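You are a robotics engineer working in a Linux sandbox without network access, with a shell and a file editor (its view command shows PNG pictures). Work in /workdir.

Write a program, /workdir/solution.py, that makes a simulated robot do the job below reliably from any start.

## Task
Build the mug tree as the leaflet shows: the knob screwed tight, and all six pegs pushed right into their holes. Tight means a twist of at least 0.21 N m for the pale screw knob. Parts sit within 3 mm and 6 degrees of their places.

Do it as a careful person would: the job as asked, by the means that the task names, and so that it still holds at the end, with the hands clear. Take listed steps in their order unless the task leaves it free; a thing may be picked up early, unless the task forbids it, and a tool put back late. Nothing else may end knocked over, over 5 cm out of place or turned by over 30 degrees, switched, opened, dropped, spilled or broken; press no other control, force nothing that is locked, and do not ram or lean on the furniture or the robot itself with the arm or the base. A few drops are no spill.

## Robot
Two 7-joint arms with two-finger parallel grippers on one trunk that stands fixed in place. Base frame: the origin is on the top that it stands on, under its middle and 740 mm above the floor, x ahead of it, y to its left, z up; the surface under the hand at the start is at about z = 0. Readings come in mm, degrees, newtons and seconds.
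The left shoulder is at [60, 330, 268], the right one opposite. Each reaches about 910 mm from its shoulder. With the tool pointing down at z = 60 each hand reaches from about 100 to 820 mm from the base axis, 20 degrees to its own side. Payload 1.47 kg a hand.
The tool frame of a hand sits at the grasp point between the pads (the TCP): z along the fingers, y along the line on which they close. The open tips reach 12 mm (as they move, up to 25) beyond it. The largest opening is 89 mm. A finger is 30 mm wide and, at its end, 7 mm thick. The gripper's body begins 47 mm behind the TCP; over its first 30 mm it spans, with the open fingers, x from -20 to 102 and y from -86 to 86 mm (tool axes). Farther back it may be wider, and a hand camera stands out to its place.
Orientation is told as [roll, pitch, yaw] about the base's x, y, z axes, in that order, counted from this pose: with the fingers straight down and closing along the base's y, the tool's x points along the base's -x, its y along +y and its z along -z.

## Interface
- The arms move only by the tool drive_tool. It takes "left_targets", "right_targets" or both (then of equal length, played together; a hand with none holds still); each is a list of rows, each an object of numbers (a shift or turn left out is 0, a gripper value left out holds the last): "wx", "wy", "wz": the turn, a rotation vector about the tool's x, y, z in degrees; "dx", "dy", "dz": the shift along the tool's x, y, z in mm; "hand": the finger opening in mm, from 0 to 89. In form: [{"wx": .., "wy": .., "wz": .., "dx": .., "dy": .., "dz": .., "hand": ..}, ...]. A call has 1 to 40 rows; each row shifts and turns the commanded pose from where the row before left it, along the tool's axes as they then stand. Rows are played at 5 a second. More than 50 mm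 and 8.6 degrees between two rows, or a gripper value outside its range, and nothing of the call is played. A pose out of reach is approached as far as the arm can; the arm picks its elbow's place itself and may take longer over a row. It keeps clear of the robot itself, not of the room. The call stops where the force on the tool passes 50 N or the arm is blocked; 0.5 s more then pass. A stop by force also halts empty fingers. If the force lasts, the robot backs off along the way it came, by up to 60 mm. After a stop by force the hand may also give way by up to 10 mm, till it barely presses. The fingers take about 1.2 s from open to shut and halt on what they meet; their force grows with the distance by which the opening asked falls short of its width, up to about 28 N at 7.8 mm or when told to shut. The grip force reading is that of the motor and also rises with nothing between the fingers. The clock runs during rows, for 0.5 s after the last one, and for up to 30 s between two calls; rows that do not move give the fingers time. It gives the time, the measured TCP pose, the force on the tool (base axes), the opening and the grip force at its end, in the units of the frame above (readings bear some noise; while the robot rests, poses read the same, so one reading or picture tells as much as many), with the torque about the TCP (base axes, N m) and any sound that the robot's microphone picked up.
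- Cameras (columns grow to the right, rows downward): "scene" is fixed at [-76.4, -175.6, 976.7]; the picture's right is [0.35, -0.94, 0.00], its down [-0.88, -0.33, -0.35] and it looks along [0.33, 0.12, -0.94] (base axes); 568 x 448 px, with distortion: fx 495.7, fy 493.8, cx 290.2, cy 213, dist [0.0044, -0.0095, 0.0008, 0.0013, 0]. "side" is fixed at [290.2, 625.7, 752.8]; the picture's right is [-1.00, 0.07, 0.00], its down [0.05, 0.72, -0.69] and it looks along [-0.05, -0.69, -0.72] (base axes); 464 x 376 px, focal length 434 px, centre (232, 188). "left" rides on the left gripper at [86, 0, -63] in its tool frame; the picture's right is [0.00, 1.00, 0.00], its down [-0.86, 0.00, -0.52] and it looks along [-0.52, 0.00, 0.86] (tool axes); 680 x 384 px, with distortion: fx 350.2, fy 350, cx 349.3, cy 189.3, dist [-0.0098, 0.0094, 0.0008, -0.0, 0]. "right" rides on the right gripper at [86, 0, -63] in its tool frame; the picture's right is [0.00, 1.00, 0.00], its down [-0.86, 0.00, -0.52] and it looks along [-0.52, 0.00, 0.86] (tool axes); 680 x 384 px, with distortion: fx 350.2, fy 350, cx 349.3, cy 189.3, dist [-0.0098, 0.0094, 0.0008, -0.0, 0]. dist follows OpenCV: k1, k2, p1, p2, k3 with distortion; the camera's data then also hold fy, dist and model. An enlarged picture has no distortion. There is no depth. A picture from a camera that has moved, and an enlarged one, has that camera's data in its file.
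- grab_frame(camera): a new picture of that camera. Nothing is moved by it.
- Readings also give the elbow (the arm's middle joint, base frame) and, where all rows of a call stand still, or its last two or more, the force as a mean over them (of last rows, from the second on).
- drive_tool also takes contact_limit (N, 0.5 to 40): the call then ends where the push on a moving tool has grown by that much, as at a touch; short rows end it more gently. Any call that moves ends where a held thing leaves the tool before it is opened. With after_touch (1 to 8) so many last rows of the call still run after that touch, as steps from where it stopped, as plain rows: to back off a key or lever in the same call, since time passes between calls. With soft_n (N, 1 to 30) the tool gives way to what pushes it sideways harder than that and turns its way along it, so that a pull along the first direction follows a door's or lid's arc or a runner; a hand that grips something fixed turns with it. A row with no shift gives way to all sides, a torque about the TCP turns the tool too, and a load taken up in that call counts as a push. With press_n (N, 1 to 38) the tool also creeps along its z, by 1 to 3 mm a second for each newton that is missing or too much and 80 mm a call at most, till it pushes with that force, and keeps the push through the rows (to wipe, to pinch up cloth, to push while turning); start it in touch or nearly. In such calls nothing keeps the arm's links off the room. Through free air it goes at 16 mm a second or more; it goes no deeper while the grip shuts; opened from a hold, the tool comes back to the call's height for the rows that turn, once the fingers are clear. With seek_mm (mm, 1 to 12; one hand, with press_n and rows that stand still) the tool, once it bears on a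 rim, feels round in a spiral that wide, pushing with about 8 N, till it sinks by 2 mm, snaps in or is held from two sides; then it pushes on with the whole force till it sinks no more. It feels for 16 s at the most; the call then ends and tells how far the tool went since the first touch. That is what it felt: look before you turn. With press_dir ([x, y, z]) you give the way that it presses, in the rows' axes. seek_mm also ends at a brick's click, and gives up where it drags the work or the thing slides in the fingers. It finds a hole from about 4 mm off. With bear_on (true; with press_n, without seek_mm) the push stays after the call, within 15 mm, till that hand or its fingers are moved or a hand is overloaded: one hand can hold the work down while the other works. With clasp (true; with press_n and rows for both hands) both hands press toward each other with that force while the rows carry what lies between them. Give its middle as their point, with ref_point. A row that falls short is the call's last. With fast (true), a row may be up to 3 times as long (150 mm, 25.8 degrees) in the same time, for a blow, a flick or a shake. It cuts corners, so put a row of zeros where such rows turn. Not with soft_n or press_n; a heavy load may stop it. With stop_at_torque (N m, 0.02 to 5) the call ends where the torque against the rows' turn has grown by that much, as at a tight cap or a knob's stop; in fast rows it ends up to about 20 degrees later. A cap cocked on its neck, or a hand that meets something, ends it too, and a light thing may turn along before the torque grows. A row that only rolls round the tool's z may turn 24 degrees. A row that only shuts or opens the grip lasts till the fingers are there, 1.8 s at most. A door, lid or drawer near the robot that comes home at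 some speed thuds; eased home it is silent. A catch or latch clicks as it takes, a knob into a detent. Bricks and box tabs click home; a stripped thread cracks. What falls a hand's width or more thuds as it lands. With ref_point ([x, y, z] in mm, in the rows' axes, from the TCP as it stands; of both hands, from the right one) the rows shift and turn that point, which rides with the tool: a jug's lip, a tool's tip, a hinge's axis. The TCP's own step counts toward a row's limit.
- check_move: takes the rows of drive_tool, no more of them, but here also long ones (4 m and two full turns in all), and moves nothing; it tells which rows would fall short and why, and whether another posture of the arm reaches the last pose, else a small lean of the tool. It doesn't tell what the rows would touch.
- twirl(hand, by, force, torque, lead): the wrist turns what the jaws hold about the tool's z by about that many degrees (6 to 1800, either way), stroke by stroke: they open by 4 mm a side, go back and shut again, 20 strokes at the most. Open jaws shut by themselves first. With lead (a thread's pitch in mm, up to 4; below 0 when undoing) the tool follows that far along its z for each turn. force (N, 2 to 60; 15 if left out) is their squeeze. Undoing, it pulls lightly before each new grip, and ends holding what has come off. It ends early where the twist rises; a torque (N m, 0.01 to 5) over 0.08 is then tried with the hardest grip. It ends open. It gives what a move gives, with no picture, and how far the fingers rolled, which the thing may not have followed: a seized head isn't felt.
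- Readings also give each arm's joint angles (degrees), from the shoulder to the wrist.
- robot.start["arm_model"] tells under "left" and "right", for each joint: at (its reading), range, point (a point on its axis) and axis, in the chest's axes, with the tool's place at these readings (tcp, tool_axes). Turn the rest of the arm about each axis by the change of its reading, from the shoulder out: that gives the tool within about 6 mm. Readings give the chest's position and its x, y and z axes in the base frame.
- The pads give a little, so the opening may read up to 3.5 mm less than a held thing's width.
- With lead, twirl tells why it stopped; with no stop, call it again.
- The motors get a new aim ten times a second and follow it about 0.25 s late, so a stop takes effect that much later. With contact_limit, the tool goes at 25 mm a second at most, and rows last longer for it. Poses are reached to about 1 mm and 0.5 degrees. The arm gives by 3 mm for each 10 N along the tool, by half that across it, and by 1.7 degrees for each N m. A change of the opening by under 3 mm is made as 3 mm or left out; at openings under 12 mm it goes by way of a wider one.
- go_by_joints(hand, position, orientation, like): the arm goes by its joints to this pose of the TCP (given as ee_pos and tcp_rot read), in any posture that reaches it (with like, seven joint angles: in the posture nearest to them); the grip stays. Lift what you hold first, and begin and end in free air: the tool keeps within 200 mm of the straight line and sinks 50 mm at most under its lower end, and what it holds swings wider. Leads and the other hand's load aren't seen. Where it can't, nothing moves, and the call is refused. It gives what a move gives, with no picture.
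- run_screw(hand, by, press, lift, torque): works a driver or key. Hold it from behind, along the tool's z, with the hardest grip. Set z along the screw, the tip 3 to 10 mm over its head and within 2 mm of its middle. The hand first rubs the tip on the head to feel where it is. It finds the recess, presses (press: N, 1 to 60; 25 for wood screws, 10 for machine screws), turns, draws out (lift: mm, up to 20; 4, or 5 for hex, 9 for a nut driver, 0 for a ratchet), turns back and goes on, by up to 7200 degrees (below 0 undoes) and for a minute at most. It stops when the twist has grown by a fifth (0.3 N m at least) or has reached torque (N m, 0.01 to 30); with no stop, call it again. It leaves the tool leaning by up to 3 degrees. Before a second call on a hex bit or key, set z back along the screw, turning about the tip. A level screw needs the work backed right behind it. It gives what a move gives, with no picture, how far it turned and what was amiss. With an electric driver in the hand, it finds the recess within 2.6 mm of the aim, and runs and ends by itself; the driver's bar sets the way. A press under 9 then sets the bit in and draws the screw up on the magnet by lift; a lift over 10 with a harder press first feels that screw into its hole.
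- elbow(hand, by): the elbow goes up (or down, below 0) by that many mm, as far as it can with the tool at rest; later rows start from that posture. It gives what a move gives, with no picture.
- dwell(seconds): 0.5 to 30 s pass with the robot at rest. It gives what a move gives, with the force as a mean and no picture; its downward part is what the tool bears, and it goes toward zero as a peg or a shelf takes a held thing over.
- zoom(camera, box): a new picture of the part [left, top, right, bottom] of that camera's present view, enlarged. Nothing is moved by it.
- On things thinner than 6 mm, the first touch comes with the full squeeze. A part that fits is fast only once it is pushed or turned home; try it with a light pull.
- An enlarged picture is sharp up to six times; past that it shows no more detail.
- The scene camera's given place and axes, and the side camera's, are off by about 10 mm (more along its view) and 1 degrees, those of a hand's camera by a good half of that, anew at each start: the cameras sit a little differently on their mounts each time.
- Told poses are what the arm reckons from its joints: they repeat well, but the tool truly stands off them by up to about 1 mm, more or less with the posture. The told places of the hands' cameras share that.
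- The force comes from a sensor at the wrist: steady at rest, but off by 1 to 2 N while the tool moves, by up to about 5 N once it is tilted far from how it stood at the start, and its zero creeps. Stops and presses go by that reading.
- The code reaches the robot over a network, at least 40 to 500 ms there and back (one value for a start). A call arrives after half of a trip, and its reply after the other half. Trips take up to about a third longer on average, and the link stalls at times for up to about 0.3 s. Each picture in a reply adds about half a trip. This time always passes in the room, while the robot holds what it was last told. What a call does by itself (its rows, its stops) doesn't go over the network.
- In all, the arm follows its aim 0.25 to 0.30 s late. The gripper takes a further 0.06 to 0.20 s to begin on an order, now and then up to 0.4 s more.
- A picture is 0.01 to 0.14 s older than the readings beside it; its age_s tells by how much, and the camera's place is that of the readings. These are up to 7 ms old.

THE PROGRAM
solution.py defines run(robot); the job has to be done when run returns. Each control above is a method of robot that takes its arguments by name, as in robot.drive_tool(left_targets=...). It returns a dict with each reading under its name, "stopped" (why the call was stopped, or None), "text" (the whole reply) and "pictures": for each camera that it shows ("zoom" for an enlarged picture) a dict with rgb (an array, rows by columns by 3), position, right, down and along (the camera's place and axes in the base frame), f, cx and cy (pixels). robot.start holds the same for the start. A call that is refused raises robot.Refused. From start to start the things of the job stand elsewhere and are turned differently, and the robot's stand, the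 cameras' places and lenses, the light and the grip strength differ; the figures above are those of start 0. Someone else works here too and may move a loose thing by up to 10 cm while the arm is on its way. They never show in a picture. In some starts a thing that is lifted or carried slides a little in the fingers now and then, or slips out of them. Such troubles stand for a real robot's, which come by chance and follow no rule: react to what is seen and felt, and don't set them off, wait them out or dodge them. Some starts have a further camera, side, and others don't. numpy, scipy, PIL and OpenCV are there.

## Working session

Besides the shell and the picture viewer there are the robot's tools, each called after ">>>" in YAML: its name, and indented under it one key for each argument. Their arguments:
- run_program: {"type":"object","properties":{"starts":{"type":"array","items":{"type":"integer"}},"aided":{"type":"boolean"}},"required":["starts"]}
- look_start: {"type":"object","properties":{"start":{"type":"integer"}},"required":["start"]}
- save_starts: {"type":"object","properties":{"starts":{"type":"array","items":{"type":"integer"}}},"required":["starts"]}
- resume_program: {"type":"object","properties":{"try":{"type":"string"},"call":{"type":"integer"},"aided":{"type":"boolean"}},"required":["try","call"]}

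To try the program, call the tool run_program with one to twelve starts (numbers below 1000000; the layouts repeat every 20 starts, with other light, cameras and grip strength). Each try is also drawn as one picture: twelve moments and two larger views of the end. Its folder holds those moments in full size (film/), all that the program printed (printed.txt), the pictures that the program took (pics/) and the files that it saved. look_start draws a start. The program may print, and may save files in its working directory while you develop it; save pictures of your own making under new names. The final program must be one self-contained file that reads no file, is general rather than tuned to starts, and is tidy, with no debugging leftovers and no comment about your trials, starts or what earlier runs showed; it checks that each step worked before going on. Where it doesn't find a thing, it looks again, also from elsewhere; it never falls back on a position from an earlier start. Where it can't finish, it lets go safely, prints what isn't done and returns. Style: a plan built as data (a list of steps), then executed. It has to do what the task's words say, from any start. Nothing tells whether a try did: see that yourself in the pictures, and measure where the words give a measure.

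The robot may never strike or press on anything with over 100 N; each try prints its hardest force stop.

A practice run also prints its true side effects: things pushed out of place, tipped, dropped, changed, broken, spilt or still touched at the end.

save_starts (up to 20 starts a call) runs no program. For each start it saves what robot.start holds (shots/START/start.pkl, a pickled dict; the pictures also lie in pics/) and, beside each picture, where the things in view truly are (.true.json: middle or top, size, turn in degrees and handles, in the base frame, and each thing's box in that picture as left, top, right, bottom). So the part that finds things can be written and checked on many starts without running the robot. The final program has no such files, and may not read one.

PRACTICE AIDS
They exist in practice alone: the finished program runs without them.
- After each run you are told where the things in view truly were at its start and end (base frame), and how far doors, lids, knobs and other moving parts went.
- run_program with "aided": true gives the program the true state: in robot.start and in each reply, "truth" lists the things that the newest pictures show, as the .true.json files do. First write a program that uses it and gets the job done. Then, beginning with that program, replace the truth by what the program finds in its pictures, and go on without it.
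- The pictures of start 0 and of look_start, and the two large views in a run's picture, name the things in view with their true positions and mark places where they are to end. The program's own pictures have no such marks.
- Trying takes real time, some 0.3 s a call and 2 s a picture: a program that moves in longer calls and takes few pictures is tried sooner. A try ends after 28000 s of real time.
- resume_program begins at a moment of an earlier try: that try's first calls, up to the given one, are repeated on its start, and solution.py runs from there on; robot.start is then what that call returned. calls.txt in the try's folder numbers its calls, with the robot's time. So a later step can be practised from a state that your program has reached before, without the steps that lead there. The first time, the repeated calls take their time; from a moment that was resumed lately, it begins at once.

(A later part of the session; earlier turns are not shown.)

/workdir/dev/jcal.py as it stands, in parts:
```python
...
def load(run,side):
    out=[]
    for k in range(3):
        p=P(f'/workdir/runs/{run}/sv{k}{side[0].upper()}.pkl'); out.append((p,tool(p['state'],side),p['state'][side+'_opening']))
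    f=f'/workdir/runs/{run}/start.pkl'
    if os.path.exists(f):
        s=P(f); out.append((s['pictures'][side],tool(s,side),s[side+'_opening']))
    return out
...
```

>>> run_program:
  starts: [106,107,109,114,118,104,110,111,113,105,108,102]
  aided: true

```text
start 106: the program ran to its end; ended at 761 s after 440 calls; force stops 0; side effects: none; picture: runs/024_start106/film.png
truly, at the start (base frame, mm): mug tree foot middle [363.0, -111.0, 141.0], turned -78.0 degrees; pale peg hub middle [212.0, -194.0, 25.0], turned -58.0 degrees; dark mug peg middle [216.0, -297.0, 56.0], turned 77.0 degrees; dark mug peg middle [205.0, -344.0, 56.0], turned 77.0 degrees; dark mug peg middle [195.0, -391.0, 56.0], turned 77.0 degrees; pale peg hub middle [141.0, -89.0, 25.0], turned -16.0 degrees; dark mug peg middle [263.0, -308.0, 56.0], turned 77.0 degrees; dark mug peg middle [252.0, -354.0, 56.0], turned 77.0 degrees; dark mug peg middle [241.0, -401.0, 56.0], turned 77.0 degrees; long red spacer middle [403.0, 220.0, 26.0], turned -107.0 degrees; short red collar middle [507.0, -205.0, 10.0], turned 127.0 degrees; pale screw knob middle [380.0, -308.0, 16.0], turned 97.0 degrees; mug tree leaflet middle [629.0, 169.0, 133.0], turned -78.0 degrees
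truly, at the end (base frame, mm): mug tree foot middle [366.0, -115.0, 141.0], turned 66.0 degrees; pale peg hub middle [366.0, -115.0, 225.0], turned 29.0 degrees; dark mug peg middle [409.0, -91.0, 245.0], turned 162.0 degrees; dark mug peg middle [323.0, -90.0, 245.0], turned -78.0 degrees; dark mug peg middle [365.0, -167.0, 247.0], turned 82.0 degrees; pale peg hub middle [366.0, -115.0, 123.0], turned 89.0 degrees; dark mug peg middle [367.0, -66.0, 143.0], turned -23.0 degrees; dark mug peg middle [322.0, -139.0, 143.0], turned -18.0 degrees; dark mug peg middle [408.0, -141.0, 143.0], turned 102.0 degrees; long red spacer middle [366.0, -115.0, 174.0], turned -25.0 degrees; short red collar middle [366.0, -115.0, 260.0], turned -66.0 degrees; pale screw knob middle [366.0, -115.0, 294.0], turned -143.0 degrees; peg block middle [229.0, -349.0, 14.0], turned -103.0 degrees
The mug tree is built.
[29, 79, 120, 177, 214, 300, 382, 442, 507, 572, 630, 692, 747, 761] real 3923 cpu 104

start 107: the program ran to its end; ended at 821 s after 447 calls; force stops 0; side effects: none; picture: runs/024_start107/film.png
truly, at the start (base frame, mm): mug tree foot middle [337.0, 281.0, 141.0], turned -89.0 degrees; pale peg hub middle [237.0, 510.0, 25.0], turned 17.0 degrees; dark mug peg middle [272.0, 111.0, 56.0], turned 59.0 degrees; dark mug peg middle [247.0, 70.0, 56.0], turned 59.0 degrees; dark mug peg middle [221.0, 29.0, 56.0], turned 59.0 degrees; pale peg hub middle [176.0, 325.0, 25.0], turned -7.0 degrees; dark mug peg middle [313.0, 86.0, 56.0], turned 59.0 degrees; dark mug peg middle [287.0, 45.0, 56.0], turned 59.0 degrees; dark mug peg middle [262.0, 4.0, 56.0], turned 59.0 degrees; long red spacer middle [451.0, 220.0, 26.0], turned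 -126.0 degrees; short red collar middle [331.0, 473.0, 10.0], turned 45.0 degrees; pale screw knob middle [423.0, 158.0, 24.0], turned 103.0 degrees; round mallet middle [595.0, -240.0, 120.0], turned 90.0 degrees; mug tree leaflet middle [599.0, 540.0, 133.0], turned -85.0 degrees
truly, at the end (base frame, mm): mug tree foot middle [342.0, 281.0, 141.0], turned 157.0 degrees; pale peg hub middle [342.0, 282.0, 123.0], turned -53.0 degrees; dark mug peg middle [323.0, 236.0, 246.0], turned 6.0 degrees; dark mug peg middle [391.0, 288.0, 245.0], turned -75.0 degrees; dark mug peg middle [312.0, 321.0, 246.0], turned 62.0 degrees; pale peg hub middle [342.0, 281.0, 225.0], turned -113.0 degrees; dark mug peg middle [372.0, 242.0, 144.0], turned -4.0 degrees; dark mug peg middle [361.0, 327.0, 143.0], turned 49.0 degrees; dark mug peg middle [293.0, 276.0, 143.0], turned -126.0 degrees; long red spacer middle [342.0, 282.0, 174.0], turned 161.0 degrees; short red collar middle [342.0, 282.0, 260.0], turned -90.0 degrees; pale screw knob middle [342.0, 281.0, 294.0], turned -43.0 degrees
lower peg 1: the right arm finds no way
The mug tree is built.
[34, 88, 137, 193, 254, 317, 418, 484, 550, 620, 671, 739, 803, 821] real 4420 cpu 90

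start 109: the program ran to its end; ended at 1326 s after 767 calls; force stops 0; side effects: none; picture: runs/024_start109/film.png
truly, at the start (base frame, mm): mug tree foot middle [205.0, -25.0, 141.0], turned 92.0 degrees; pale peg hub middle [114.0, 122.0, 25.0], turned 71.0 degrees; dark mug peg middle [200.0, -207.0, 56.0], turned 99.0 degrees; dark mug peg middle [208.0, -254.0, 56.0], turned 99.0 degrees; dark mug peg middle [215.0, -301.0, 56.0], turned 99.0 degrees; pale peg hub middle [246.0, 149.0, 25.0], turned 61.0 degrees; dark mug peg middle [247.0, -199.0, 56.0], turned 99.0 degrees; dark mug peg middle [255.0, -246.0, 56.0], turned 99.0 degrees; dark mug peg middle [263.0, -294.0, 56.0], turned 99.0 degrees; long red spacer middle [292.0, 281.0, 26.0], turned -11.0 degrees; short red collar middle [387.0, 125.0, 10.0], turned -13.0 degrees; pale screw knob middle [429.0, -113.0, 16.0], turned -90.0 degrees; mug tree leaflet middle [618.0, 318.0, 133.0], turned -72.0 degrees; peg block middle [231.0, -250.0, 14.0], turned -81.0 degrees; round mallet middle [595.0, -540.0, 120.0], turned 90.0 degrees
truly, at the end (base frame, mm): mug tree foot middle [208.0, -34.0, 141.0], turned -134.0 degrees; pale peg hub middle [208.0, -34.0, 225.0], turned 175.0 degrees; dark mug peg middle [179.0, -74.0, 143.0], turned -43.0 degrees; dark mug peg middle [229.0, -79.0, 245.0], turned 97.0 degrees; dark mug peg middle [159.0, -30.0, 245.0], turned 63.0 degrees; pale peg hub middle [208.0, -34.0, 123.0], turned -126.0 degrees; dark mug peg middle [188.0, 11.0, 143.0], turned -134.0 degrees; dark mug peg middle [257.0, -40.0, 143.0], turned -139.0 degrees; dark mug peg middle [237.0, 6.0, 245.0], turned 167.0 degrees; long red spacer middle [208.0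, -34.0, 174.0], turned 142.0 degrees; short red collar middle [208.0, -34.0, 260.0], turned 160.0 degrees; pale screw knob middle [208.0, -34.0, 294.0], turned -120.0 degrees; peg block middle [231.0, -250.0, 14.0], turned -81.0 degrees; round mallet middle [595.0, -540.0, 120.0], turned 90.0 degrees
knob onto its thread: the knob rests otherwise than it seemed
knob onto its thread: the knob is not where it was
lower peg 2: the peg does not go into its hole
upper peg 2: the peg does not go into its hole
upper peg 2: the peg does not go into its hole
upper peg 3: the peg does not go into its hole
The mug tree is built.
[33, 88, 134, 205, 248, 401, 488, 551, 703, 772, 836, 1119, 1312, 1325] real 8472 cpu 171

start 114: the program ran to its end; ended at 886 s after 458 calls; force stops 0; side effects: none; picture: runs/024_start114/film.png
truly, at the start (base frame, mm): mug tree foot middle [162.0, 155.0, 141.0], turned -22.0 degrees; pale peg hub middle [490.0, 260.0, 25.0], turned -59.0 degrees; dark mug peg middle [189.0, -42.0, 56.0], turned 49.0 degrees; dark mug peg middle [157.0, -78.0, 56.0], turned 49.0 degrees; dark mug peg middle [126.0, -114.0, 56.0], turned 49.0 degrees; pale peg hub middle [276.0, 430.0, 25.0], turned -98.0 degrees; dark mug peg middle [225.0, -73.0, 56.0], turned 49.0 degrees; dark mug peg middle [194.0, -109.0, 56.0], turned 49.0 degrees; dark mug peg middle [162.0, -146.0, 56.0], turned 49.0 degrees; long red spacer middle [382.0, 29.0, 26.0], turned -58.0 degrees; short red collar middle [342.0, -32.0, 10.0], turned -23.0 degrees; pale screw knob middle [340.0, -133.0, 16.0], turned -4.0 degrees; peg block middle [176.0, -94.0, 14.0], turned -131.0 degrees; mug tree leaflet middle [686.0, 100.0, 133.0], turned -138.0 degrees
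truly, at the end (base frame, mm): mug tree foot middle [185.0, 127.0, 141.0], turned -57.0 degrees; pale peg hub middle [185.0, 127.0, 123.0], turned 27.0 degrees; dark mug peg middle [182.0, 78.0, 143.0], turned -25.0 degrees; dark mug peg middle [188.0, 177.0, 245.0], turned -177.0 degrees; dark mug peg middle [140.0, 106.0, 245.0], turned 44.0 degrees; pale peg hub middle [185.0, 127.0, 225.0], turned -154.0 degrees; dark mug peg middle [229.0, 149.0, 143.0], turned 123.0 degrees; dark mug peg middle [143.0, 154.0, 143.0], turned -80.0 degrees; dark mug peg middle [226.0, 100.0, 245.0], turned 99.0 degrees; long red spacer middle [185.0, 127.0, 174.0], turned -132.0 degrees; short red collar middle [185.0, 127.0, 260.0], turned -19.0 degrees; pale screw knob middle [185.0, 127.0, 294.0], turned -166.0 degrees; round mallet middle [109.0, -520.0, 120.0], turned 45.0 degrees
The mug tree is built.
[33, 88, 135, 184, 236, 381, 484, 554, 618, 690, 735, 808, 869, 886] real 4971 cpu 110

start 118: the program ran to its end; ended at 649 s after 409 calls; force stops 0; side effects: none; picture: runs/024_start118/film.png
truly, at the start (base frame, mm): mug tree foot middle [281.0, 105.0, 141.0], turned -88.0 degrees; pale peg hub middle [258.0, 386.0, 25.0], turned -87.0 degrees; dark mug peg middle [276.0, -64.0, 56.0], turned 87.0 degrees; dark mug peg middle [273.0, -112.0, 56.0], turned 87.0 degrees; dark mug peg middle [271.0, -160.0, 56.0], turned 87.0 degrees; pale peg hub middle [122.0, 4.0, 25.0], turned 66.0 degrees; dark mug peg middle [323.0, -66.0, 56.0], turned 87.0 degrees; dark mug peg middle [321.0, -114.0, 56.0], turned 87.0 degrees; dark mug peg middle [319.0, -162.0, 56.0], turned 87.0 degrees; long red spacer middle [116.0, 159.0, 26.0], turned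 138.0 degrees; short red collar middle [361.0, 225.0, 10.0], turned -178.0 degrees; pale screw knob middle [467.0, 32.0, 24.0], turned 74.0 degrees; mug tree leaflet middle [555.0, 305.0, 133.0], turned -84.0 degrees; peg block middle [297.0, -113.0, 14.0], turned -93.0 degrees; round mallet middle [595.0, -440.0, 120.0], turned 90.0 degrees
truly, at the end (base frame, mm): mug tree foot middle [285.0, 100.0, 141.0], turned 141.0 degrees; pale peg hub middle [285.0, 100.0, 123.0], turned -154.0 degrees; dark mug peg middle [326.0, 73.0, 143.0], turned 49.0 degrees; dark mug peg middle [330.0, 121.0, 245.0], turned -71.0 degrees; dark mug peg middle [281.0, 51.0, 245.0], turned -178.0 degrees; pale peg hub middle [285.0, 100.0, 225.0], turned -95.0 degrees; dark mug peg middle [241.0, 78.0, 143.0], turned -41.0 degrees; dark mug peg middle [288.0, 150.0, 143.0], turned -161.0 degrees; dark mug peg middle [245.0, 128.0, 245.0], turned -53.0 degrees; long red spacer middle [285.0, 100.0, 174.0], turned 6.0 degrees; short red collar middle [285.0, 100.0, 260.0], turned 30.0 degrees; pale screw knob middle [285.0, 100.0, 294.0], turned 89.0 degrees; mug tree leaflet middle [555.0, 305.0, 133.0], turned -84.0 degrees; round mallet middle [595.0, -440.0, 120.0], turned 90.0 degrees
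The mug tree is built.
[27, 72, 112, 164, 199, 243, 328, 380, 439, 493, 530, 584, 637, 649] real 3609 cpu 84

start 104: the program ran to its end; ended at 771 s after 473 calls; force stops 0; side effects: none; picture: runs/024_start104/film.png
truly, at the start (base frame, mm): mug tree foot middle [228.0, 128.0, 141.0], turned -91.0 degrees; pale peg hub middle [491.0, 200.0, 25.0], turned 124.0 degrees; dark mug peg middle [177.0, -39.0, 56.0], turned 123.0 degrees; dark mug peg middle [203.0, -79.0, 56.0], turned 123.0 degrees; dark mug peg middle [229.0, -120.0, 56.0], turned 123.0 degrees; pale peg hub middle [383.0, 124.0, 25.0], turned 96.0 degrees; dark mug peg middle [217.0, -13.0, 56.0], turned 123.0 degrees; dark mug peg middle [243.0, -53.0, 56.0], turned 123.0 degrees; dark mug peg middle [269.0, -94.0, 56.0], turned 123.0 degrees; long red spacer middle [465.0, 9.0, 26.0], turned 95.0 degrees; short red collar middle [309.0, 259.0, 10.0], turned -18.0 degrees; pale screw knob middle [364.0, -31.0, 16.0], turned 96.0 degrees; mug tree leaflet middle [596.0, 500.0, 133.0], turned -89.0 degrees; peg block middle [223.0, -66.0, 14.0], turned -57.0 degrees
truly, at the end (base frame, mm): mug tree foot middle [231.0, 121.0, 141.0], turned 70.0 degrees; pale peg hub middle [230.0, 121.0, 123.0], turned -18.0 degrees; dark mug peg middle [193.0, 88.0, 143.0], turned 110.0 degrees; dark mug peg middle [184.0, 137.0, 245.0], turned -101.0 degrees; dark mug peg middle [241.0, 73.0, 245.0], turned 169.0 degrees; pale peg hub middle [231.0, 121.0, 225.0], turned -78.0 degrees; dark mug peg middle [220.0, 169.0, 143.0], turned -10.0 degrees; dark mug peg middle [268.0, 154.0, 245.0], turned -120.0 degrees; dark mug peg middle [278.0, 106.0, 143.0], turned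 50.0 degrees; long red spacer middle [230.0, 121.0, 174.0], turned 93.0 degrees; short red collar middle [230.0, 121.0, 260.0], turned -177.0 degrees; pale screw knob middle [231.0, 121.0, 294.0], turned -14.0 degrees; mug tree leaflet middle [596.0, 500.0, 133.0], turned -89.0 degrees
long spacer onto the rod: the spacer is not where it was
The mug tree is built.
[27, 72, 160, 201, 238, 320, 408, 463, 523, 583, 638, 696, 758, 771] real 4052 cpu 107

start 110: the program ran to its end; ended at 689 s after 422 calls; force stops 0; side effects: none; picture: runs/024_start110/film.png
truly, at the start (base frame, mm): mug tree foot middle [355.0, 28.0, 141.0], turned -14.0 degrees; pale peg hub middle [257.0, 364.0, 25.0], turned 30.0 degrees; dark mug peg middle [399.0, -156.0, 56.0], turned 101.0 degrees; dark mug peg middle [408.0, -203.0, 56.0], turned 101.0 degrees; dark mug peg middle [417.0, -250.0, 56.0], turned 101.0 degrees; pale peg hub middle [176.0, 153.0, 25.0], turned -148.0 degrees; dark mug peg middle [446.0, -147.0, 56.0], turned 101.0 degrees; dark mug peg middle [455.0, -194.0, 56.0], turned 101.0 degrees; dark mug peg middle [464.0, -241.0, 56.0], turned 101.0 degrees; long red spacer middle [262.0, 240.0, 26.0], turned -138.0 degrees; short red collar middle [427.0, 260.0, 10.0], turned -15.0 degrees; pale screw knob middle [529.0, 19.0, 16.0], turned -64.0 degrees; peg block middle [432.0, -199.0, 14.0], turned -79.0 degrees; mug tree leaflet middle [669.0, 300.0, 133.0], turned -78.0 degrees; round mallet middle [645.0, -490.0, 120.0], turned 90.0 degrees
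truly, at the end (base frame, mm): mug tree foot middle [359.0, 25.0, 141.0], turned -115.0 degrees; pale peg hub middle [359.0, 25.0, 225.0], turned -103.0 degrees; dark mug peg middle [406.0, 39.0, 245.0], turned -145.0 degrees; dark mug peg middle [370.0, 73.0, 144.0], turned -168.0 degrees; dark mug peg middle [395.0, -9.0, 143.0], turned 40.0 degrees; pale peg hub middle [359.0, 25.0, 123.0], turned 77.0 degrees; dark mug peg middle [348.0, -23.0, 245.0], turned 145.0 degrees; dark mug peg middle [323.0, 59.0, 245.0], turned 40.0 degrees; dark mug peg middle [311.0, 11.0, 143.0], turned -116.0 degrees; long red spacer middle [359.0, 25.0, 174.0], turned 80.0 degrees; short red collar middle [359.0, 25.0, 260.0], turned -58.0 degrees; pale screw knob middle [359.0, 25.0, 294.0], turned 179.0 degrees
The mug tree is built.
[28, 78, 118, 159, 197, 280, 360, 415, 476, 531, 566, 620, 677, 689] real 3579 cpu 93

start 111: the program ran to its end; ended at 843 s after 445 calls; force stops 0; side effects: none; picture: runs/024_start111/film.png
truly, at the start (base frame, mm): mug tree foot middle [194.0, 76.0, 141.0], turned -174.0 degrees; pale peg hub middle [262.0, 265.0, 25.0], turned -18.0 degrees; dark mug peg middle [235.0, -165.0, 56.0], turned 61.0 degrees; dark mug peg middle [211.0, -207.0, 56.0], turned 61.0 degrees; dark mug peg middle [188.0, -249.0, 56.0], turned 61.0 degrees; pale peg hub middle [288.0, 379.0, 25.0], turned -55.0 degrees; dark mug peg middle [277.0, -188.0, 56.0], turned 61.0 degrees; dark mug peg middle [253.0, -230.0, 56.0], turned 61.0 degrees; dark mug peg middle [230.0, -272.0, 56.0], turned 61.0 degrees; long red spacer middle [420.0, -75.0, 26.0], turned -100.0 degrees; short red collar middle [-28.0, 241.0, 10.0], turned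 -173.0 degrees; pale screw knob middle [259.0, -96.0, 24.0], turned 60.0 degrees; mug tree leaflet middle [498.0, 240.0, 133.0], turned -87.0 degrees; peg block middle [232.0, -219.0, 14.0], turned -119.0 degrees; round mallet middle [545.0, -490.0, 120.0], turned 90.0 degrees
truly, at the end (base frame, mm): mug tree foot middle [198.0, 69.0, 141.0], turned 25.0 degrees; pale peg hub middle [198.0, 69.0, 123.0], turned 138.0 degrees; dark mug peg middle [161.0, 102.0, 144.0], turned -171.0 degrees; dark mug peg middle [207.0, 118.0, 245.0], turned -18.0 degrees; dark mug peg middle [235.0, 37.0, 245.0], turned 58.0 degrees; pale peg hub middle [198.0, 69.0, 225.0], turned -161.0 degrees; dark mug peg middle [187.0, 21.0, 143.0], turned -5.0 degrees; dark mug peg middle [245.0, 84.0, 144.0], turned -37.0 degrees; dark mug peg middle [151.0, 53.0, 246.0], turned -37.0 degrees; long red spacer middle [198.0, 69.0, 174.0], turned -40.0 degrees; short red collar middle [197.0, 69.0, 260.0], turned 55.0 degrees; pale screw knob middle [198.0, 69.0, 294.0], turned -14.0 degrees; round mallet middle [545.0, -490.0, 120.0], turned 90.0 degrees; mug tree leaflet middle [498.0, 240.0, 133.0], turned -87.0 degrees
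The mug tree is built.
[32, 84, 135, 196, 291, 345, 436, 497, 561, 628, 698, 765, 828, 843] real 4460 cpu 97

start 113: the program ran to its end; ended at 828 s after 481 calls; force stops 0; side effects: none; picture: runs/024_start113/film.png
truly, at the start (base frame, mm): mug tree foot middle [300.0, 174.0, 141.0], turned -98.0 degrees; pale peg hub middle [519.0, 335.0, 25.0], turned 14.0 degrees; dark mug peg middle [188.0, -31.0, 56.0], turned 67.0 degrees; dark mug peg middle [170.0, -75.0, 56.0], turned 67.0 degrees; dark mug peg middle [151.0, -119.0, 56.0], turned 67.0 degrees; pale peg hub middle [603.0, 269.0, 25.0], turned 91.0 degrees; dark mug peg middle [233.0, -49.0, 56.0], turned 67.0 degrees; dark mug peg middle [214.0, -93.0, 56.0], turned 67.0 degrees; dark mug peg middle [195.0, -138.0, 56.0], turned 67.0 degrees; long red spacer middle [563.0, 194.0, 26.0], turned -14.0 degrees; short red collar middle [422.0, 468.0, 10.0], turned 120.0 degrees; pale screw knob middle [405.0, -8.0, 24.0], turned 71.0 degrees; peg block middle [192.0, -84.0, 14.0], turned -113.0 degrees
truly, at the end (base frame, mm): mug tree foot middle [307.0, 178.0, 141.0], turned 2.0 degrees; pale peg hub middle [307.0, 178.0, 123.0], turned -43.0 degrees; dark mug peg middle [260.0, 164.0, 143.0], turned -80.0 degrees; dark mug peg middle [354.0, 192.0, 245.0], turned 99.0 degrees; dark mug peg middle [295.0, 130.0, 245.0], turned 94.0 degrees; pale peg hub middle [307.0, 178.0, 225.0], turned -103.0 degrees; dark mug peg middle [318.0, 226.0, 143.0], turned 144.0 degrees; dark mug peg middle [343.0, 144.0, 143.0], turned 89.0 degrees; dark mug peg middle [271.0, 212.0, 245.0], turned -26.0 degrees; long red spacer middle [307.0, 178.0, 174.0], turned 146.0 degrees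; short red collar middle [307.0, 178.0, 260.0], turned -61.0 degrees; pale screw knob middle [307.0, 178.0, 294.0], turned -43.0 degrees; round mallet middle [180.0, -449.0, 120.0], turned 45.0 degrees
short collar onto the rod: the collar misses the rod
The mug tree is built.
[32, 86, 130, 200, 289, 342, 422, 491, 560, 626, 684, 750, 811, 828] real 4605 cpu 85

start 105: the program ran to its end; ended at 824 s after 464 calls; force stops 0; side effects: none; picture: runs/024_start105/film.png
truly, at the start (base frame, mm): mug tree foot middle [291.0, 52.0, 141.0], turned -101.0 degrees; pale peg hub middle [438.0, 333.0, 25.0], turned 162.0 degrees; dark mug peg middle [344.0, -147.0, 56.0], turned 64.0 degrees; dark mug peg middle [323.0, -190.0, 56.0], turned 64.0 degrees; dark mug peg middle [302.0, -233.0, 56.0], turned 64.0 degrees; pale peg hub middle [352.0, 277.0, 25.0], turned -99.0 degrees; dark mug peg middle [387.0, -169.0, 56.0], turned 64.0 degrees; dark mug peg middle [366.0, -212.0, 56.0], turned 64.0 degrees; dark mug peg middle [345.0, -255.0, 56.0], turned 64.0 degrees; long red spacer middle [386.0, 193.0, 26.0], turned -114.0 degrees; short red collar middle [209.0, 413.0, 10.0], turned 154.0 degrees; pale screw knob middle [451.0, 30.0, 16.0], turned 142.0 degrees; peg block middle [344.0, -201.0, 14.0], turned -116.0 degrees; round mallet middle [645.0, -490.0, 120.0], turned 90.0 degrees; mug tree leaflet middle [638.0, 365.0, 133.0], turned -83.0 degrees
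truly, at the end (base frame, mm): mug tree foot middle [293.0, 53.0, 141.0], turned 36.0 degrees; pale peg hub middle [293.0, 53.0, 123.0], turned 17.0 degrees; dark mug peg middle [282.0, 5.0, 143.0], turned -6.0 degrees; dark mug peg middle [246.0, 39.0, 245.0], turned -67.0 degrees; dark mug peg middle [329.0, 19.0, 246.0], turned 95.0 degrees; pale peg hub middle [293.0, 53.0, 225.0], turned 76.0 degrees; dark mug peg middle [257.0, 87.0, 143.0], turned -155.0 degrees; dark mug peg middle [340.0, 68.0, 144.0], turned 148.0 degrees; dark mug peg middle [305.0, 101.0, 245.0], turned 94.0 degrees; long red spacer middle [293.0, 53.0, 174.0], turned 63.0 degrees; short red collar middle [293.0, 53.0, 260.0], turned -169.0 degrees; pale screw knob middle [293.0, 53.0, 294.0], turned -57.0 degrees
The mug tree is built.
[32, 80, 123, 162, 265, 354, 444, 511, 570, 627, 686, 748, 811, 824] real 4223 cpu 125

start 108: the program ran to its end; ended at 777 s after 428 calls; force stops 0; side effects: none; picture: runs/024_start108/film.png
truly, at the start (base frame, mm): mug tree foot middle [383.0, 56.0, 141.0], turned -93.0 degrees; pale peg hub middle [291.0, 261.0, 25.0], turned -71.0 degrees; dark mug peg middle [337.0, -131.0, 56.0], turned 54.0 degrees; dark mug peg middle [309.0, -170.0, 56.0], turned 54.0 degrees; dark mug peg middle [281.0, -209.0, 56.0], turned 54.0 degrees; pale peg hub middle [187.0, -24.0, 25.0], turned -44.0 degrees; dark mug peg middle [376.0, -159.0, 56.0], turned 54.0 degrees; dark mug peg middle [348.0, -198.0, 56.0], turned 54.0 degrees; dark mug peg middle [320.0, -237.0, 56.0], turned 54.0 degrees; long red spacer middle [448.0, 186.0, 26.0], turned -88.0 degrees; short red collar middle [367.0, 332.0, 10.0], turned 8.0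 degrees; pale screw knob middle [458.0, -79.0, 16.0], turned 177.0 degrees; peg block middle [329.0, -184.0, 14.0], turned -126.0 degrees; mug tree leaflet middle [629.0, 404.0, 133.0], turned -86.0 degrees
truly, at the end (base frame, mm): mug tree foot middle [387.0, 52.0, 141.0], turned -142.0 degrees; pale peg hub middle [387.0, 52.0, 123.0], turned -131.0 degrees; dark mug peg middle [355.0, 14.0, 143.0], turned -83.0 degrees; dark mug peg middle [419.0, 89.0, 245.0], turned -47.0 degrees; dark mug peg middle [404.0, 5.0, 245.0], turned 62.0 degrees; pale peg hub middle [387.0, 52.0, 225.0], turned 169.0 degrees; dark mug peg middle [435.0, 43.0, 143.0], turned 72.0 degrees; dark mug peg middle [370.0, 98.0, 143.0], turned -23.0 degrees; dark mug peg middle [338.0, 61.0, 245.0], turned -173.0 degrees; long red spacer middle [387.0, 52.0, 174.0], turned 164.0 degrees; short red collar middle [387.0, 52.0, 260.0], turned -100.0 degrees; pale screw knob middle [387.0, 52.0, 294.0], turned -90.0 degrees; mug tree leaflet middle [629.0, 404.0, 133.0], turned -86.0 degrees
The mug tree is built.
[32, 83, 134, 192, 233, 321, 410, 475, 538, 602, 643, 700, 763, 776] real 3955 cpu 91

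start 102: the program ran to its end; ended at 787 s after 474 calls; force stops 0; side effects: none; picture: runs/024_start102/film.png
truly, at the start (base frame, mm): mug tree foot middle [176.0, 29.0, 141.0], turned -25.0 degrees; pale peg hub middle [317.0, 204.0, 25.0], turned -143.0 degrees; dark mug peg middle [324.0, -182.0, 56.0], turned 101.0 degrees; dark mug peg middle [333.0, -230.0, 56.0], turned 101.0 degrees; dark mug peg middle [343.0, -277.0, 56.0], turned 101.0 degrees; pale peg hub middle [227.0, 305.0, 25.0], turned -142.0 degrees; dark mug peg middle [371.0, -173.0, 56.0], turned 101.0 degrees; dark mug peg middle [380.0, -220.0, 56.0], turned 101.0 degrees; dark mug peg middle [390.0, -267.0, 56.0], turned 101.0 degrees; long red spacer middle [239.0, 224.0, 26.0], turned 171.0 degrees; short red collar middle [428.0, 68.0, 10.0], turned -94.0 degrees; pale screw knob middle [454.0, -6.0, 24.0], turned 111.0 degrees; peg block middle [357.0, -225.0, 14.0], turned -79.0 degrees; mug tree leaflet middle [540.0, 342.0, 133.0], turned -74.0 degrees; round mallet middle [645.0, -490.0, 120.0], turned 90.0 degrees
truly, at the end (base frame, mm): mug tree foot middle [184.0, 30.0, 141.0], turned -141.0 degrees; pale peg hub middle [184.0, 30.0, 123.0], turned 148.0 degrees; dark mug peg middle [140.0, 6.0, 245.0], turned -69.0 degrees; dark mug peg middle [226.0, 4.0, 245.0], turned 101.0 degrees; dark mug peg middle [227.0, 53.0, 143.0], turned 111.0 degrees; pale peg hub middle [184.0, 30.0, 225.0], turned 88.0 degrees; dark mug peg middle [142.0, 56.0, 143.0], turned -100.0 degrees; dark mug peg middle [185.0, 79.0, 245.0], turned -110.0 degrees; dark mug peg middle [182.0, -20.0, 143.0], turned -45.0 degrees; long red spacer middle [184.0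, 30.0, 174.0], turned 158.0 degrees; short red collar middle [184.0, 30.0, 260.0], turned -148.0 degrees; pale screw knob middle [184.0, 30.0, 294.0], turned 106.0 degrees; mug tree leaflet middle [540.0, 342.0, 133.0], turned -74.0 degrees; peg block middle [356.0, -225.0, 14.0], turned -79.0 degrees
lower hub onto the rod: the hub is not where it was
The mug tree is built.
[31, 132, 179, 219, 276, 322, 412, 483, 550, 611, 647, 705, 770, 787] real 4176 cpu 95
```

```bash
cd /workdir; ls runs/024_start106 | grep -v '^v[0-9]'; cat dev/lg.sh; for s in 106 107 109 114 118 104 110 111 113 105 108 102; do echo "== $s"; grep -E "!!!!!|leant|press_head|shift_tree" runs/024_start$s/log.txt | cut -c1-170; done
```

```text
calls.txt
film
film.png
fits.pkl
log.txt
pics
printed.txt
solution.py
start.pkl
#!/bin/bash
# lg.sh RUN t0 t1 : compact log
awk -v a=$2 -v b=$3 '$1>=a && $1<=b' /workdir/runs/$1/log.txt | sed -E 's/STOP stopped in //; s/\((left|right) hand\): //; s/the force on the tool changed.*/TOUCH/; s/the torque grew.*/TORQUE/; s/; the commanded pose.*//; s/\{.contact_limit.: ([0-9.]+)\}/c\1/; s/\{.stop_at_torque.: ([0-9.]+)\}/t\1/; s/ \[.stops so far.*//; s/>move n/ n/; s/ +/ /g; s/\[ /[/g; s/ \]/]/g' | { if [ -z "$J" ]; then sed -E 's/ J\[[^]]*\]//'; else cat; fi; } | { if [ -z "$T" ]; then sed -E '/ PIC /s/ \[\(.*//'; else cat; fi; } | cut -c1-${W:-190}
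== 106
== 107
 142.4 !!!!! NoWay the left arm finds no way
 427.2 !!!!! NoWay the right arm finds no way
== 109
 257.5 !!!!! Misjudged the knob rests otherwise than it seemed
 315.6 !!!!! Lost the knob is not where it was
 660.5 !!!!! Trouble the peg does not go into its hole
 950.3 !!!!! Trouble the peg does not go into its hole
1030.6 !!!!! Trouble the peg does not go into its hole
1227.0 !!!!! Trouble the peg does not go into its hole
== 114
 496.8 l present_hole>shift_tree>set_fingers n1  p[ 154.8  161.5  305.5] F[-1.4  2.2  0.1] tw0.02 o30.7 J[ -5 -76  29 144  30 108  42]  
 498.3 l present_hole>shift_tree>move n3  p[ 155.   161.2  309.4] F[-0.1  0.6 -8.2] tw0.01 o30.7 J[ -6 -76  29 143  30 108  42]  
 501.1 l present_hole>shift_tree>move n9 {'contact_limit': 8} p[ 177.6  123.2  312.2] F[-0.3  0.6 -8. ] tw0.01 o30.7 J[ -9 -70  35 139  34 104  44]  
 502.6 l present_hole>shift_tree>move n3  p[ 177.5  123.8  305.6] F[-0.3  0.6 -7.9] tw0.02 o30.7 J[ -8 -70  35 140  34 104  44]  
== 118
== 104
  87.3 !!!!! Lost the spacer is not where it was
== 110
== 111
 201.0 !!!!! NoWay the left arm finds no way
== 113
 254.5 !!!!! Trouble the collar misses the rod
== 105
== 108
== 102
  50.1 !!!!! Lost the hub is not where it was
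```

View /workdir/runs/024_start106/film.png

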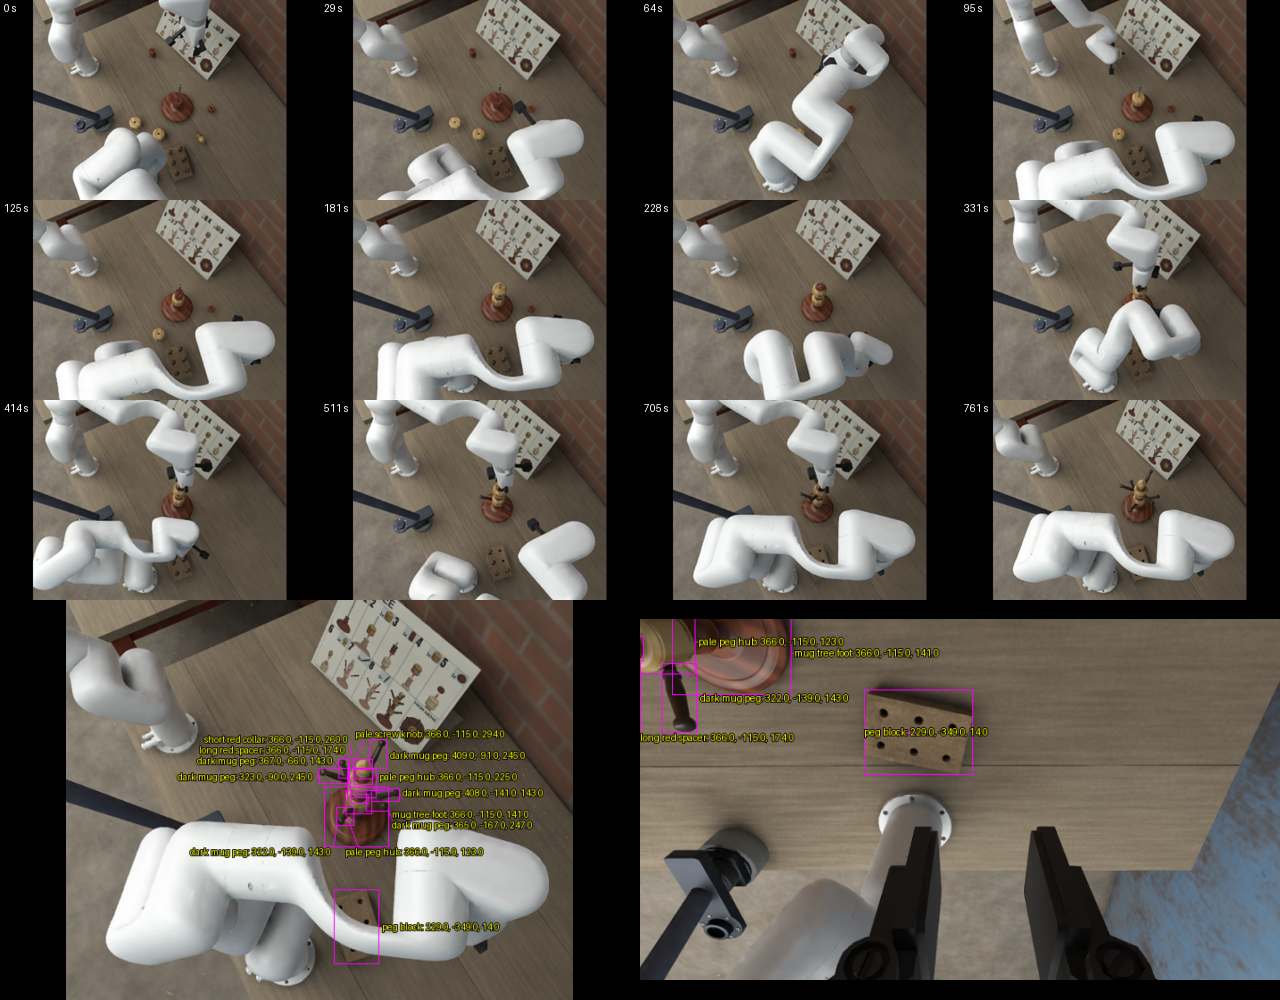

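```bash
cd /workdir && T=1 W=330 dev/lg.sh 024_start106 722 762
```

```text
 724.2 r take>steer n3 c5 p[207.7 -397.6 77.5] F[-0.4 -0.7 -0.5] tw0.01 o29.5 
 725.3 r take>steer n2 c5 p[202.3 -396. 70.4] F[0. -0.8 -0.2] tw0.00 o29.5 
 725.3 PIC 87 right fetch>take>look [('foot',365,-115,141,66,0),('hub',365,-115,225,29,0),('peg',408,-90,245,163,52),('peg',323,-89,245,-78,52),('hub',365,-115,123,89,0),('peg',366,-65,143,-23,52),('peg',322,-138,143,-18,52),('peg',408,-140,143,102,52),('spacer',365,-115,174,-25,0),('collar',365,-115,260,-66,0),('knob',365,-115,
 725.3 fit#135 take>confirm>settle v[87] ['peg'] d[-0.9 0.3 0.] r[0. 0. 0.] -> [193. -389.6 8.] yaw0.0 ag1.00 n86
 727.1 r fetch>take>set_fingers n1 p[202.5 -396. 70.5] F[0. -0.7 -0.3] tw0.01 o14.0 
 728.8 r fetch>take n5 p[203.1 -396.2 100.] F[-0.2 -0.8 -1.] tw0.00 o14.0 
 730.1 r fetch>take n3 p[202.9 -395.9 160.2] F[-0.1 -0.5 -0.9] tw0.01 o14.0 
 732.9 r fit_peg>go>travel n9 p[376. -233.5 301.7] F[-0.8 -0.4 -0.2] tw-0.00 o14.0 
 732.9 PIC 88 right fit_peg>measure_load>look [('foot',366,-115,141,66,0),('hub',365,-115,225,29,0),('peg',408,-90,245,162,52),('peg',323,-89,245,-78,52),('peg',367,-221,295,86,51),('hub',365,-115,123,89,0),('peg',367,-65,143,-23,52),('peg',322,-139,143,-18,52),('peg',408,-141,143,102,52),('spacer',366,-115,174,-25,0),('collar',
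 732.9 held v88 peg [0.2 0. 18.8] -> [0.5 -0.2 19.1] turn0.2 ag0.97
 732.9 fit#136 measure_held
 732.9 PIC 89 right fit_peg>sight_hole>look [('foot',366,-115,141,66,0),('hub',365,-115,225,29,0),('peg',408,-91,245,162,52),('peg',323,-89,245,-78,52),('peg',367,-221,295,86,51),('hub',365,-115,123,89,0),('peg',367,-65,143,-23,52),('peg',322,-139,143,-18,52),('peg',408,-141,143,102,52),('spacer',366,-115,174,-25,0),('collar',36
 732.9 fit#137 fit_peg>sight_hole>measure_hub v[89] ['hub'] d[-1.6 0.1 0.2] r[0. 0. 0.] -> [363.8 -113.8 200.2] yaw29.7 ag1.00 n37
 732.9 fit#138 sight_hole>measure_hub>measure_holes v[89] ['hub'] d[0. -0. -0.] r[0. 0. 1.5] -> [363.8 -113.8 200.2] yaw25.7 ag0.83 n62
 732.9 fit#139 sight_hole>measure_hub>measure_holes v[89] ['hub'] d[0.2 -0.2 -0.4] r[0. 0. 1.1] -> [363.9 -114. 199.8] yaw29.3 ag1.00 n61
 732.9 fit#140 sight_hole>measure_hub>measure_holes v[89] ['hub'] d[0.1 -0.1 -0.1] r[0. 0. -2.5] -> [363.8 -113.9 200.1] yaw29.7 ag0.93 n61
 735.9 r fit_peg>steer n5 p[372.7 -211.2 281.5] F[-0.7 -0.4 -0.3] tw-0.00 o14.0 
 735.9 PIC 90 right fit_peg>measure_load>look [('foot',366,-115,141,66,0),('hub',365,-115,225,29,0),('peg',409,-91,245,162,52),('peg',323,-90,245,-78,52),('peg',364,-198,275,85,51),('hub',365,-115,123,89,0),('peg',367,-65,143,-23,52),('peg',322,-139,143,-18,52),('peg',408,-141,143,102,52),('spacer',366,-115,174,-25,0),('collar',
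 735.9 held v90 peg [0.5 -0.2 19.1] -> [0.4 -0.2 19.] turn0.1 ag0.94
 735.9 fit#141 measure_held
 735.9 PIC 91 right fit_peg>sight_hole>look [('foot',366,-115,141,66,0),('hub',365,-115,225,29,0),('peg',409,-91,245,162,52),('peg',323,-90,245,-78,52),('peg',364,-198,275,85,51),('hub',365,-115,123,89,0),('peg',367,-65,143,-23,52),('peg',322,-139,143,-18,52),('peg',408,-141,143,102,52),('spacer',366,-115,174,-25,0),('collar',36
 735.9 fit#142 fit_peg>sight_hole>measure_hub v[91] ['hub'] d[0.6 -0.9 0.] r[0. 0. 0.] -> [364.6 -114.9 200.] yaw29.3 ag0.96 n66
 735.9 fit#143 sight_hole>measure_hub>measure_holes v[91] ['hub'] d[0.1 -0. -0.] r[0. 0. 3.5] -> [364.7 -114.9 200.] yaw28.7 ag0.94 n90
 735.9 fit#144 sight_hole>measure_hub>measure_holes v[91] ['hub'] d[0.1 -0.1 -0.] r[0. 0. -0.] -> [364.6 -114.9 200.] yaw29.2 ag0.95 n90
 735.9 fit#145 sight_hole>measure_hub>measure_holes v[91] ['hub'] d[0. -0.1 -0.] r[0. 0. -3.5] -> [364.6 -115. 200.] yaw29.8 ag0.94 n90
 738.3 r push_in>steer n2 p[374.1 -202.2 269.8] F[-0.7 -0.5 -0.6] tw0.00 o14.0 
 742.2 r fit_peg>push_in n16 c7 p[374.3 -184. 258.7] F[-0.9 -0.1 -0.3] tw0.00 o14.0 
 743.9 r fit_peg>push_in n4 c13 p[374.8 -179.8 255.4] F[-1.3 -0.4 -0.7] tw-0.00 o14.0 row 4 TOUCH
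 745.1 r fit_peg>release>set_fingers n1 p[374.8 -179.8 255.4] F[-0.9 -0.5 -0.5] tw-0.00 o29.5 
 747.0 r fit_peg n6 p[417.7 -236.3 280.6] F[-0.9 -0.6 -0.5] tw-0.01 o29.5 
 747.0 PIC 92 right fit_peg>look [('foot',366,-115,141,66,0),('hub',366,-115,225,29,0),('peg',409,-91,245,162,52),('peg',323,-90,245,-78,52),('peg',365,-167,247,82,52),('hub',366,-115,123,89,0),('peg',367,-66,143,-23,52),('peg',322,-139,143,-18,52),('peg',408,-141,143,102,52),('spacer',366,-115,174,-25,0),('collar',366,-115,260,
 747.0 fit#146 fit_peg>measure_seated_peg v[92] ['peg'] d[1.1 -3.1 0.9] r[1.8 0.5 0.6] -> [364.9 -129.2 218.5] yaw-90.8 ag0.96 n123
 747.0 ===== hands clear
 748.9 l withdraw>stand_off>set_fingers n1 p[365.2 -113.7 295.5] F[0.2 -0.4 -0.3] tw0.01 o55.2 
 750.2 l withdraw>stand_off n3 p[365.2 -113.9 365.9] F[-0.1 -0.3 -0.4] tw0.01 o55.2 
 752.3 l withdraw>stand_off n0 {'seconds': 1.5} p[365.4 -113.7 365.6] F[-0.1 -0.4 -0.1] tw0.02 o55.2 
 752.3 r withdraw>stand_off n0 {'seconds': 1.5} p[417.6 -236. 280.4] F[-1. -0.5 -0.6] tw-0.01 o29.5 
 757.3 l withdraw>park>travel n16 p[322. 429.7 412.] F[-0.2 -0.3 -0.3] tw0.02 o55.2 
 760.6 r withdraw>park>travel n11 p[318.9 -430.8 409.4] F[-0.1 -0.2 -0.6] tw-0.00 o29.5 
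```

```bash
cd /workdir && for s in 106 107 109 114 118 104 110 111 113 105 108 102; do echo "== $s"; grep -E "measure_seated_peg" runs/024_start$s/log.txt | sed -E 's/.*(v\[[0-9]+\]).*peg.\] (d\[[^]]*\]).*(ag[0-9.]+).*/\1 \2 \3/' | tr '\n' ';'; echo; done; python3 - <<'EOF'
import pickle
v=pickle.load(open('/workdir/runs/024_start106/'+sorted(__import__('os').listdir('/workdir/runs/024_start106'))[-1],'rb'))
print(v['truth'][:3])
EOF
```

```text
== 106
v[47] d[ 1.3 -0.9 -0.6] ag0.99;v[56] d[ 0.  -1.9 -0.2] ag1.00;v[65] d[ 0.9 -0.9 -1.1] ag0.97;v[74] d[ 1.7 -0.6 -1.1] ag0.91;v[83] d[ 2.6 -2.1 -0.4] ag0.98;v[92] d[ 1.1 -3.1  0.9] ag0.96;
== 107
v[45] d[ 0.7 -0.2 -1.2] ag1.00;v[54] d[ 0.7 -0.1 -1.1] ag0.98;v[63] d[-0.1 -0.1 -1.2] ag1.00;v[70] d[-2.3 -1.6 -0.3] ag0.99;v[79] d[-1.8 -0.6  0.3] ag1.00;v[88] d[-0.  -0.5 -1.2] ag1.00;
== 109
v[58] d[ 0.4 -0.5 -1.7] ag0.99;v[89] d[-0.4 -1.9 -0.9] ag1.00;v[98] d[ 0.2 -0.8 -0.8] ag0.99;v[107] d[ 0.4 -0.7 -1.6] ag1.00;v[163] d[ 1.9 -0.9 -0.8] ag0.99;v[210] d[ 1.9 -0.4 -0.6] ag0.98;
== 114
v[51] d[ 2.1 -1.6 -1.2] ag1.00;v[60] d[ 2.6 -0.2 -0.1] ag1.00;v[69] d[ 2.3 -0.2 -0.6] ag1.00;v[76] d[ 0.3 -1.4 -0.6] ag1.00;v[85] d[-0.8 -1.7 -0.4] ag0.99;v[94] d[ 2.3  0.2 -0.4] ag0.98;
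== 118
v[44] d[ 2.2 -0.6 -0.5] ag0.99;v[53] d[ 1.4 -0.9 -1.1] ag1.00;v[62] d[ 1.8 -1.3 -0.5] ag1.00;v[69] d[-1.2 -1.4 -1.3] ag0.97;v[78] d[ 0.1 -1.2 -0.3] ag0.97;v[87] d[ 0.  -1.  -1.2] ag0.96;
== 104
v[53] d[ 1.2 -0.8 -0.9] ag1.00;v[62] d[ 1.1 -0.5 -1.5] ag0.99;v[71] d[ 1.6 -0.3 -1. ] ag1.00;v[80] d[ 1.  -0.7 -1.8] ag0.99;v[89] d[ 0.5 -0.9 -1.3] ag1.00;v[98] d[ 0.7 -1.  -1.2] ag1.00;
== 110
v[47] d[ 0.8 -0.9 -1.3] ag0.98;v[56] d[ 0.2 -0.5 -0.9] ag0.99;v[65] d[ 1.3 -0.5 -1.4] ag0.98;v[72] d[-0.5  0.  -1.8] ag1.00;v[81] d[ 0.3 -0.7 -1.3] ag0.98;v[90] d[-0.  -0.8 -1.8] ag1.00;
== 111
v[47] d[ 1.8 -1.  -0.8] ag1.00;v[56] d[ 1.6 -1.9  0. ] ag1.00;v[65] d[ 2.6 -1.3  0.2] ag0.96;v[74] d[ 2.1 -1.4  0.1] ag1.00;v[83] d[ 1.9  0.1 -1.2] ag0.99;v[92] d[ 1.7  0.2 -1.6] ag1.00;
== 113
v[58] d[ 0.5 -2.1 -1.2] ag1.00;v[67] d[ 0.2 -2.  -0.8] ag1.00;v[76] d[-0.4 -1.3 -0.9] ag0.99;v[85] d[-0.5 -1.5 -1.8] ag1.00;v[94] d[-0.2 -1.9 -1.4] ag1.00;v[103] d[-0.6 -1.5 -1.4] ag1.00;
== 105
v[48] d[ 2.  -1.6 -0.8] ag0.99;v[57] d[ 1.9 -1.6 -0.3] ag1.00;v[66] d[ 2.7 -1.1  0.6] ag1.00;v[75] d[ 2.1 -0.6 -1.1] ag0.98;v[84] d[ 2.3 -0.8 -0.5] ag0.99;v[93] d[ 2.  -0.3 -0.5] ag1.00;
== 108
v[48] d[ 1.4 -1.1 -1.1] ag0.99;v[57] d[ 1.3 -1.5 -1.2] ag0.99;v[66] d[ 1.2 -1.1 -0.8] ag0.98;v[73] d[-1.1 -0.7 -1.1] ag0.99;v[82] d[ 1.  -1.2 -1.5] ag0.99;v[91] d[ 1.6 -1.3 -1.1] ag0.98;
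== 102
v[58] d[ 1.6 -0.2 -0.5] ag0.96;v[67] d[ 1.8 -1.  -0.7] ag0.98;v[76] d[ 1.5  0.4 -0.9] ag1.00;v[83] d[ 0.8 -1.5 -1.5] ag0.98;v[92] d[ 0.9  0.5 -1.5] ag1.00;v[101] d[ 0.7  0.1 -1.1] ag1.00;
[{'name': 'mug tree foot', 'centre': [366.0, -115.0, 141.0], 'size': [160.0, 160.0, 281.0], 'yaw': 66.0, 'tilt': 0, 'foot_top_z': [0.0, 281.0]}, {'name': 'pale peg hub', 'centre': [366.0, -115.0, 225.0], 'size': [58.0, 58.0, 50.0], 'yaw': 29.0, 'tilt': 0, 'foot_top_z': [200.0, 250.0]}, {'name': 'dark mug peg', 'centre': [409.0, -91.0, 245.0], 'size': [17.0, 17.0, 95.0], 'yaw': 162.0, 'tilt': 52, 'foot_top_z': [207.0, 284.0]}]
```

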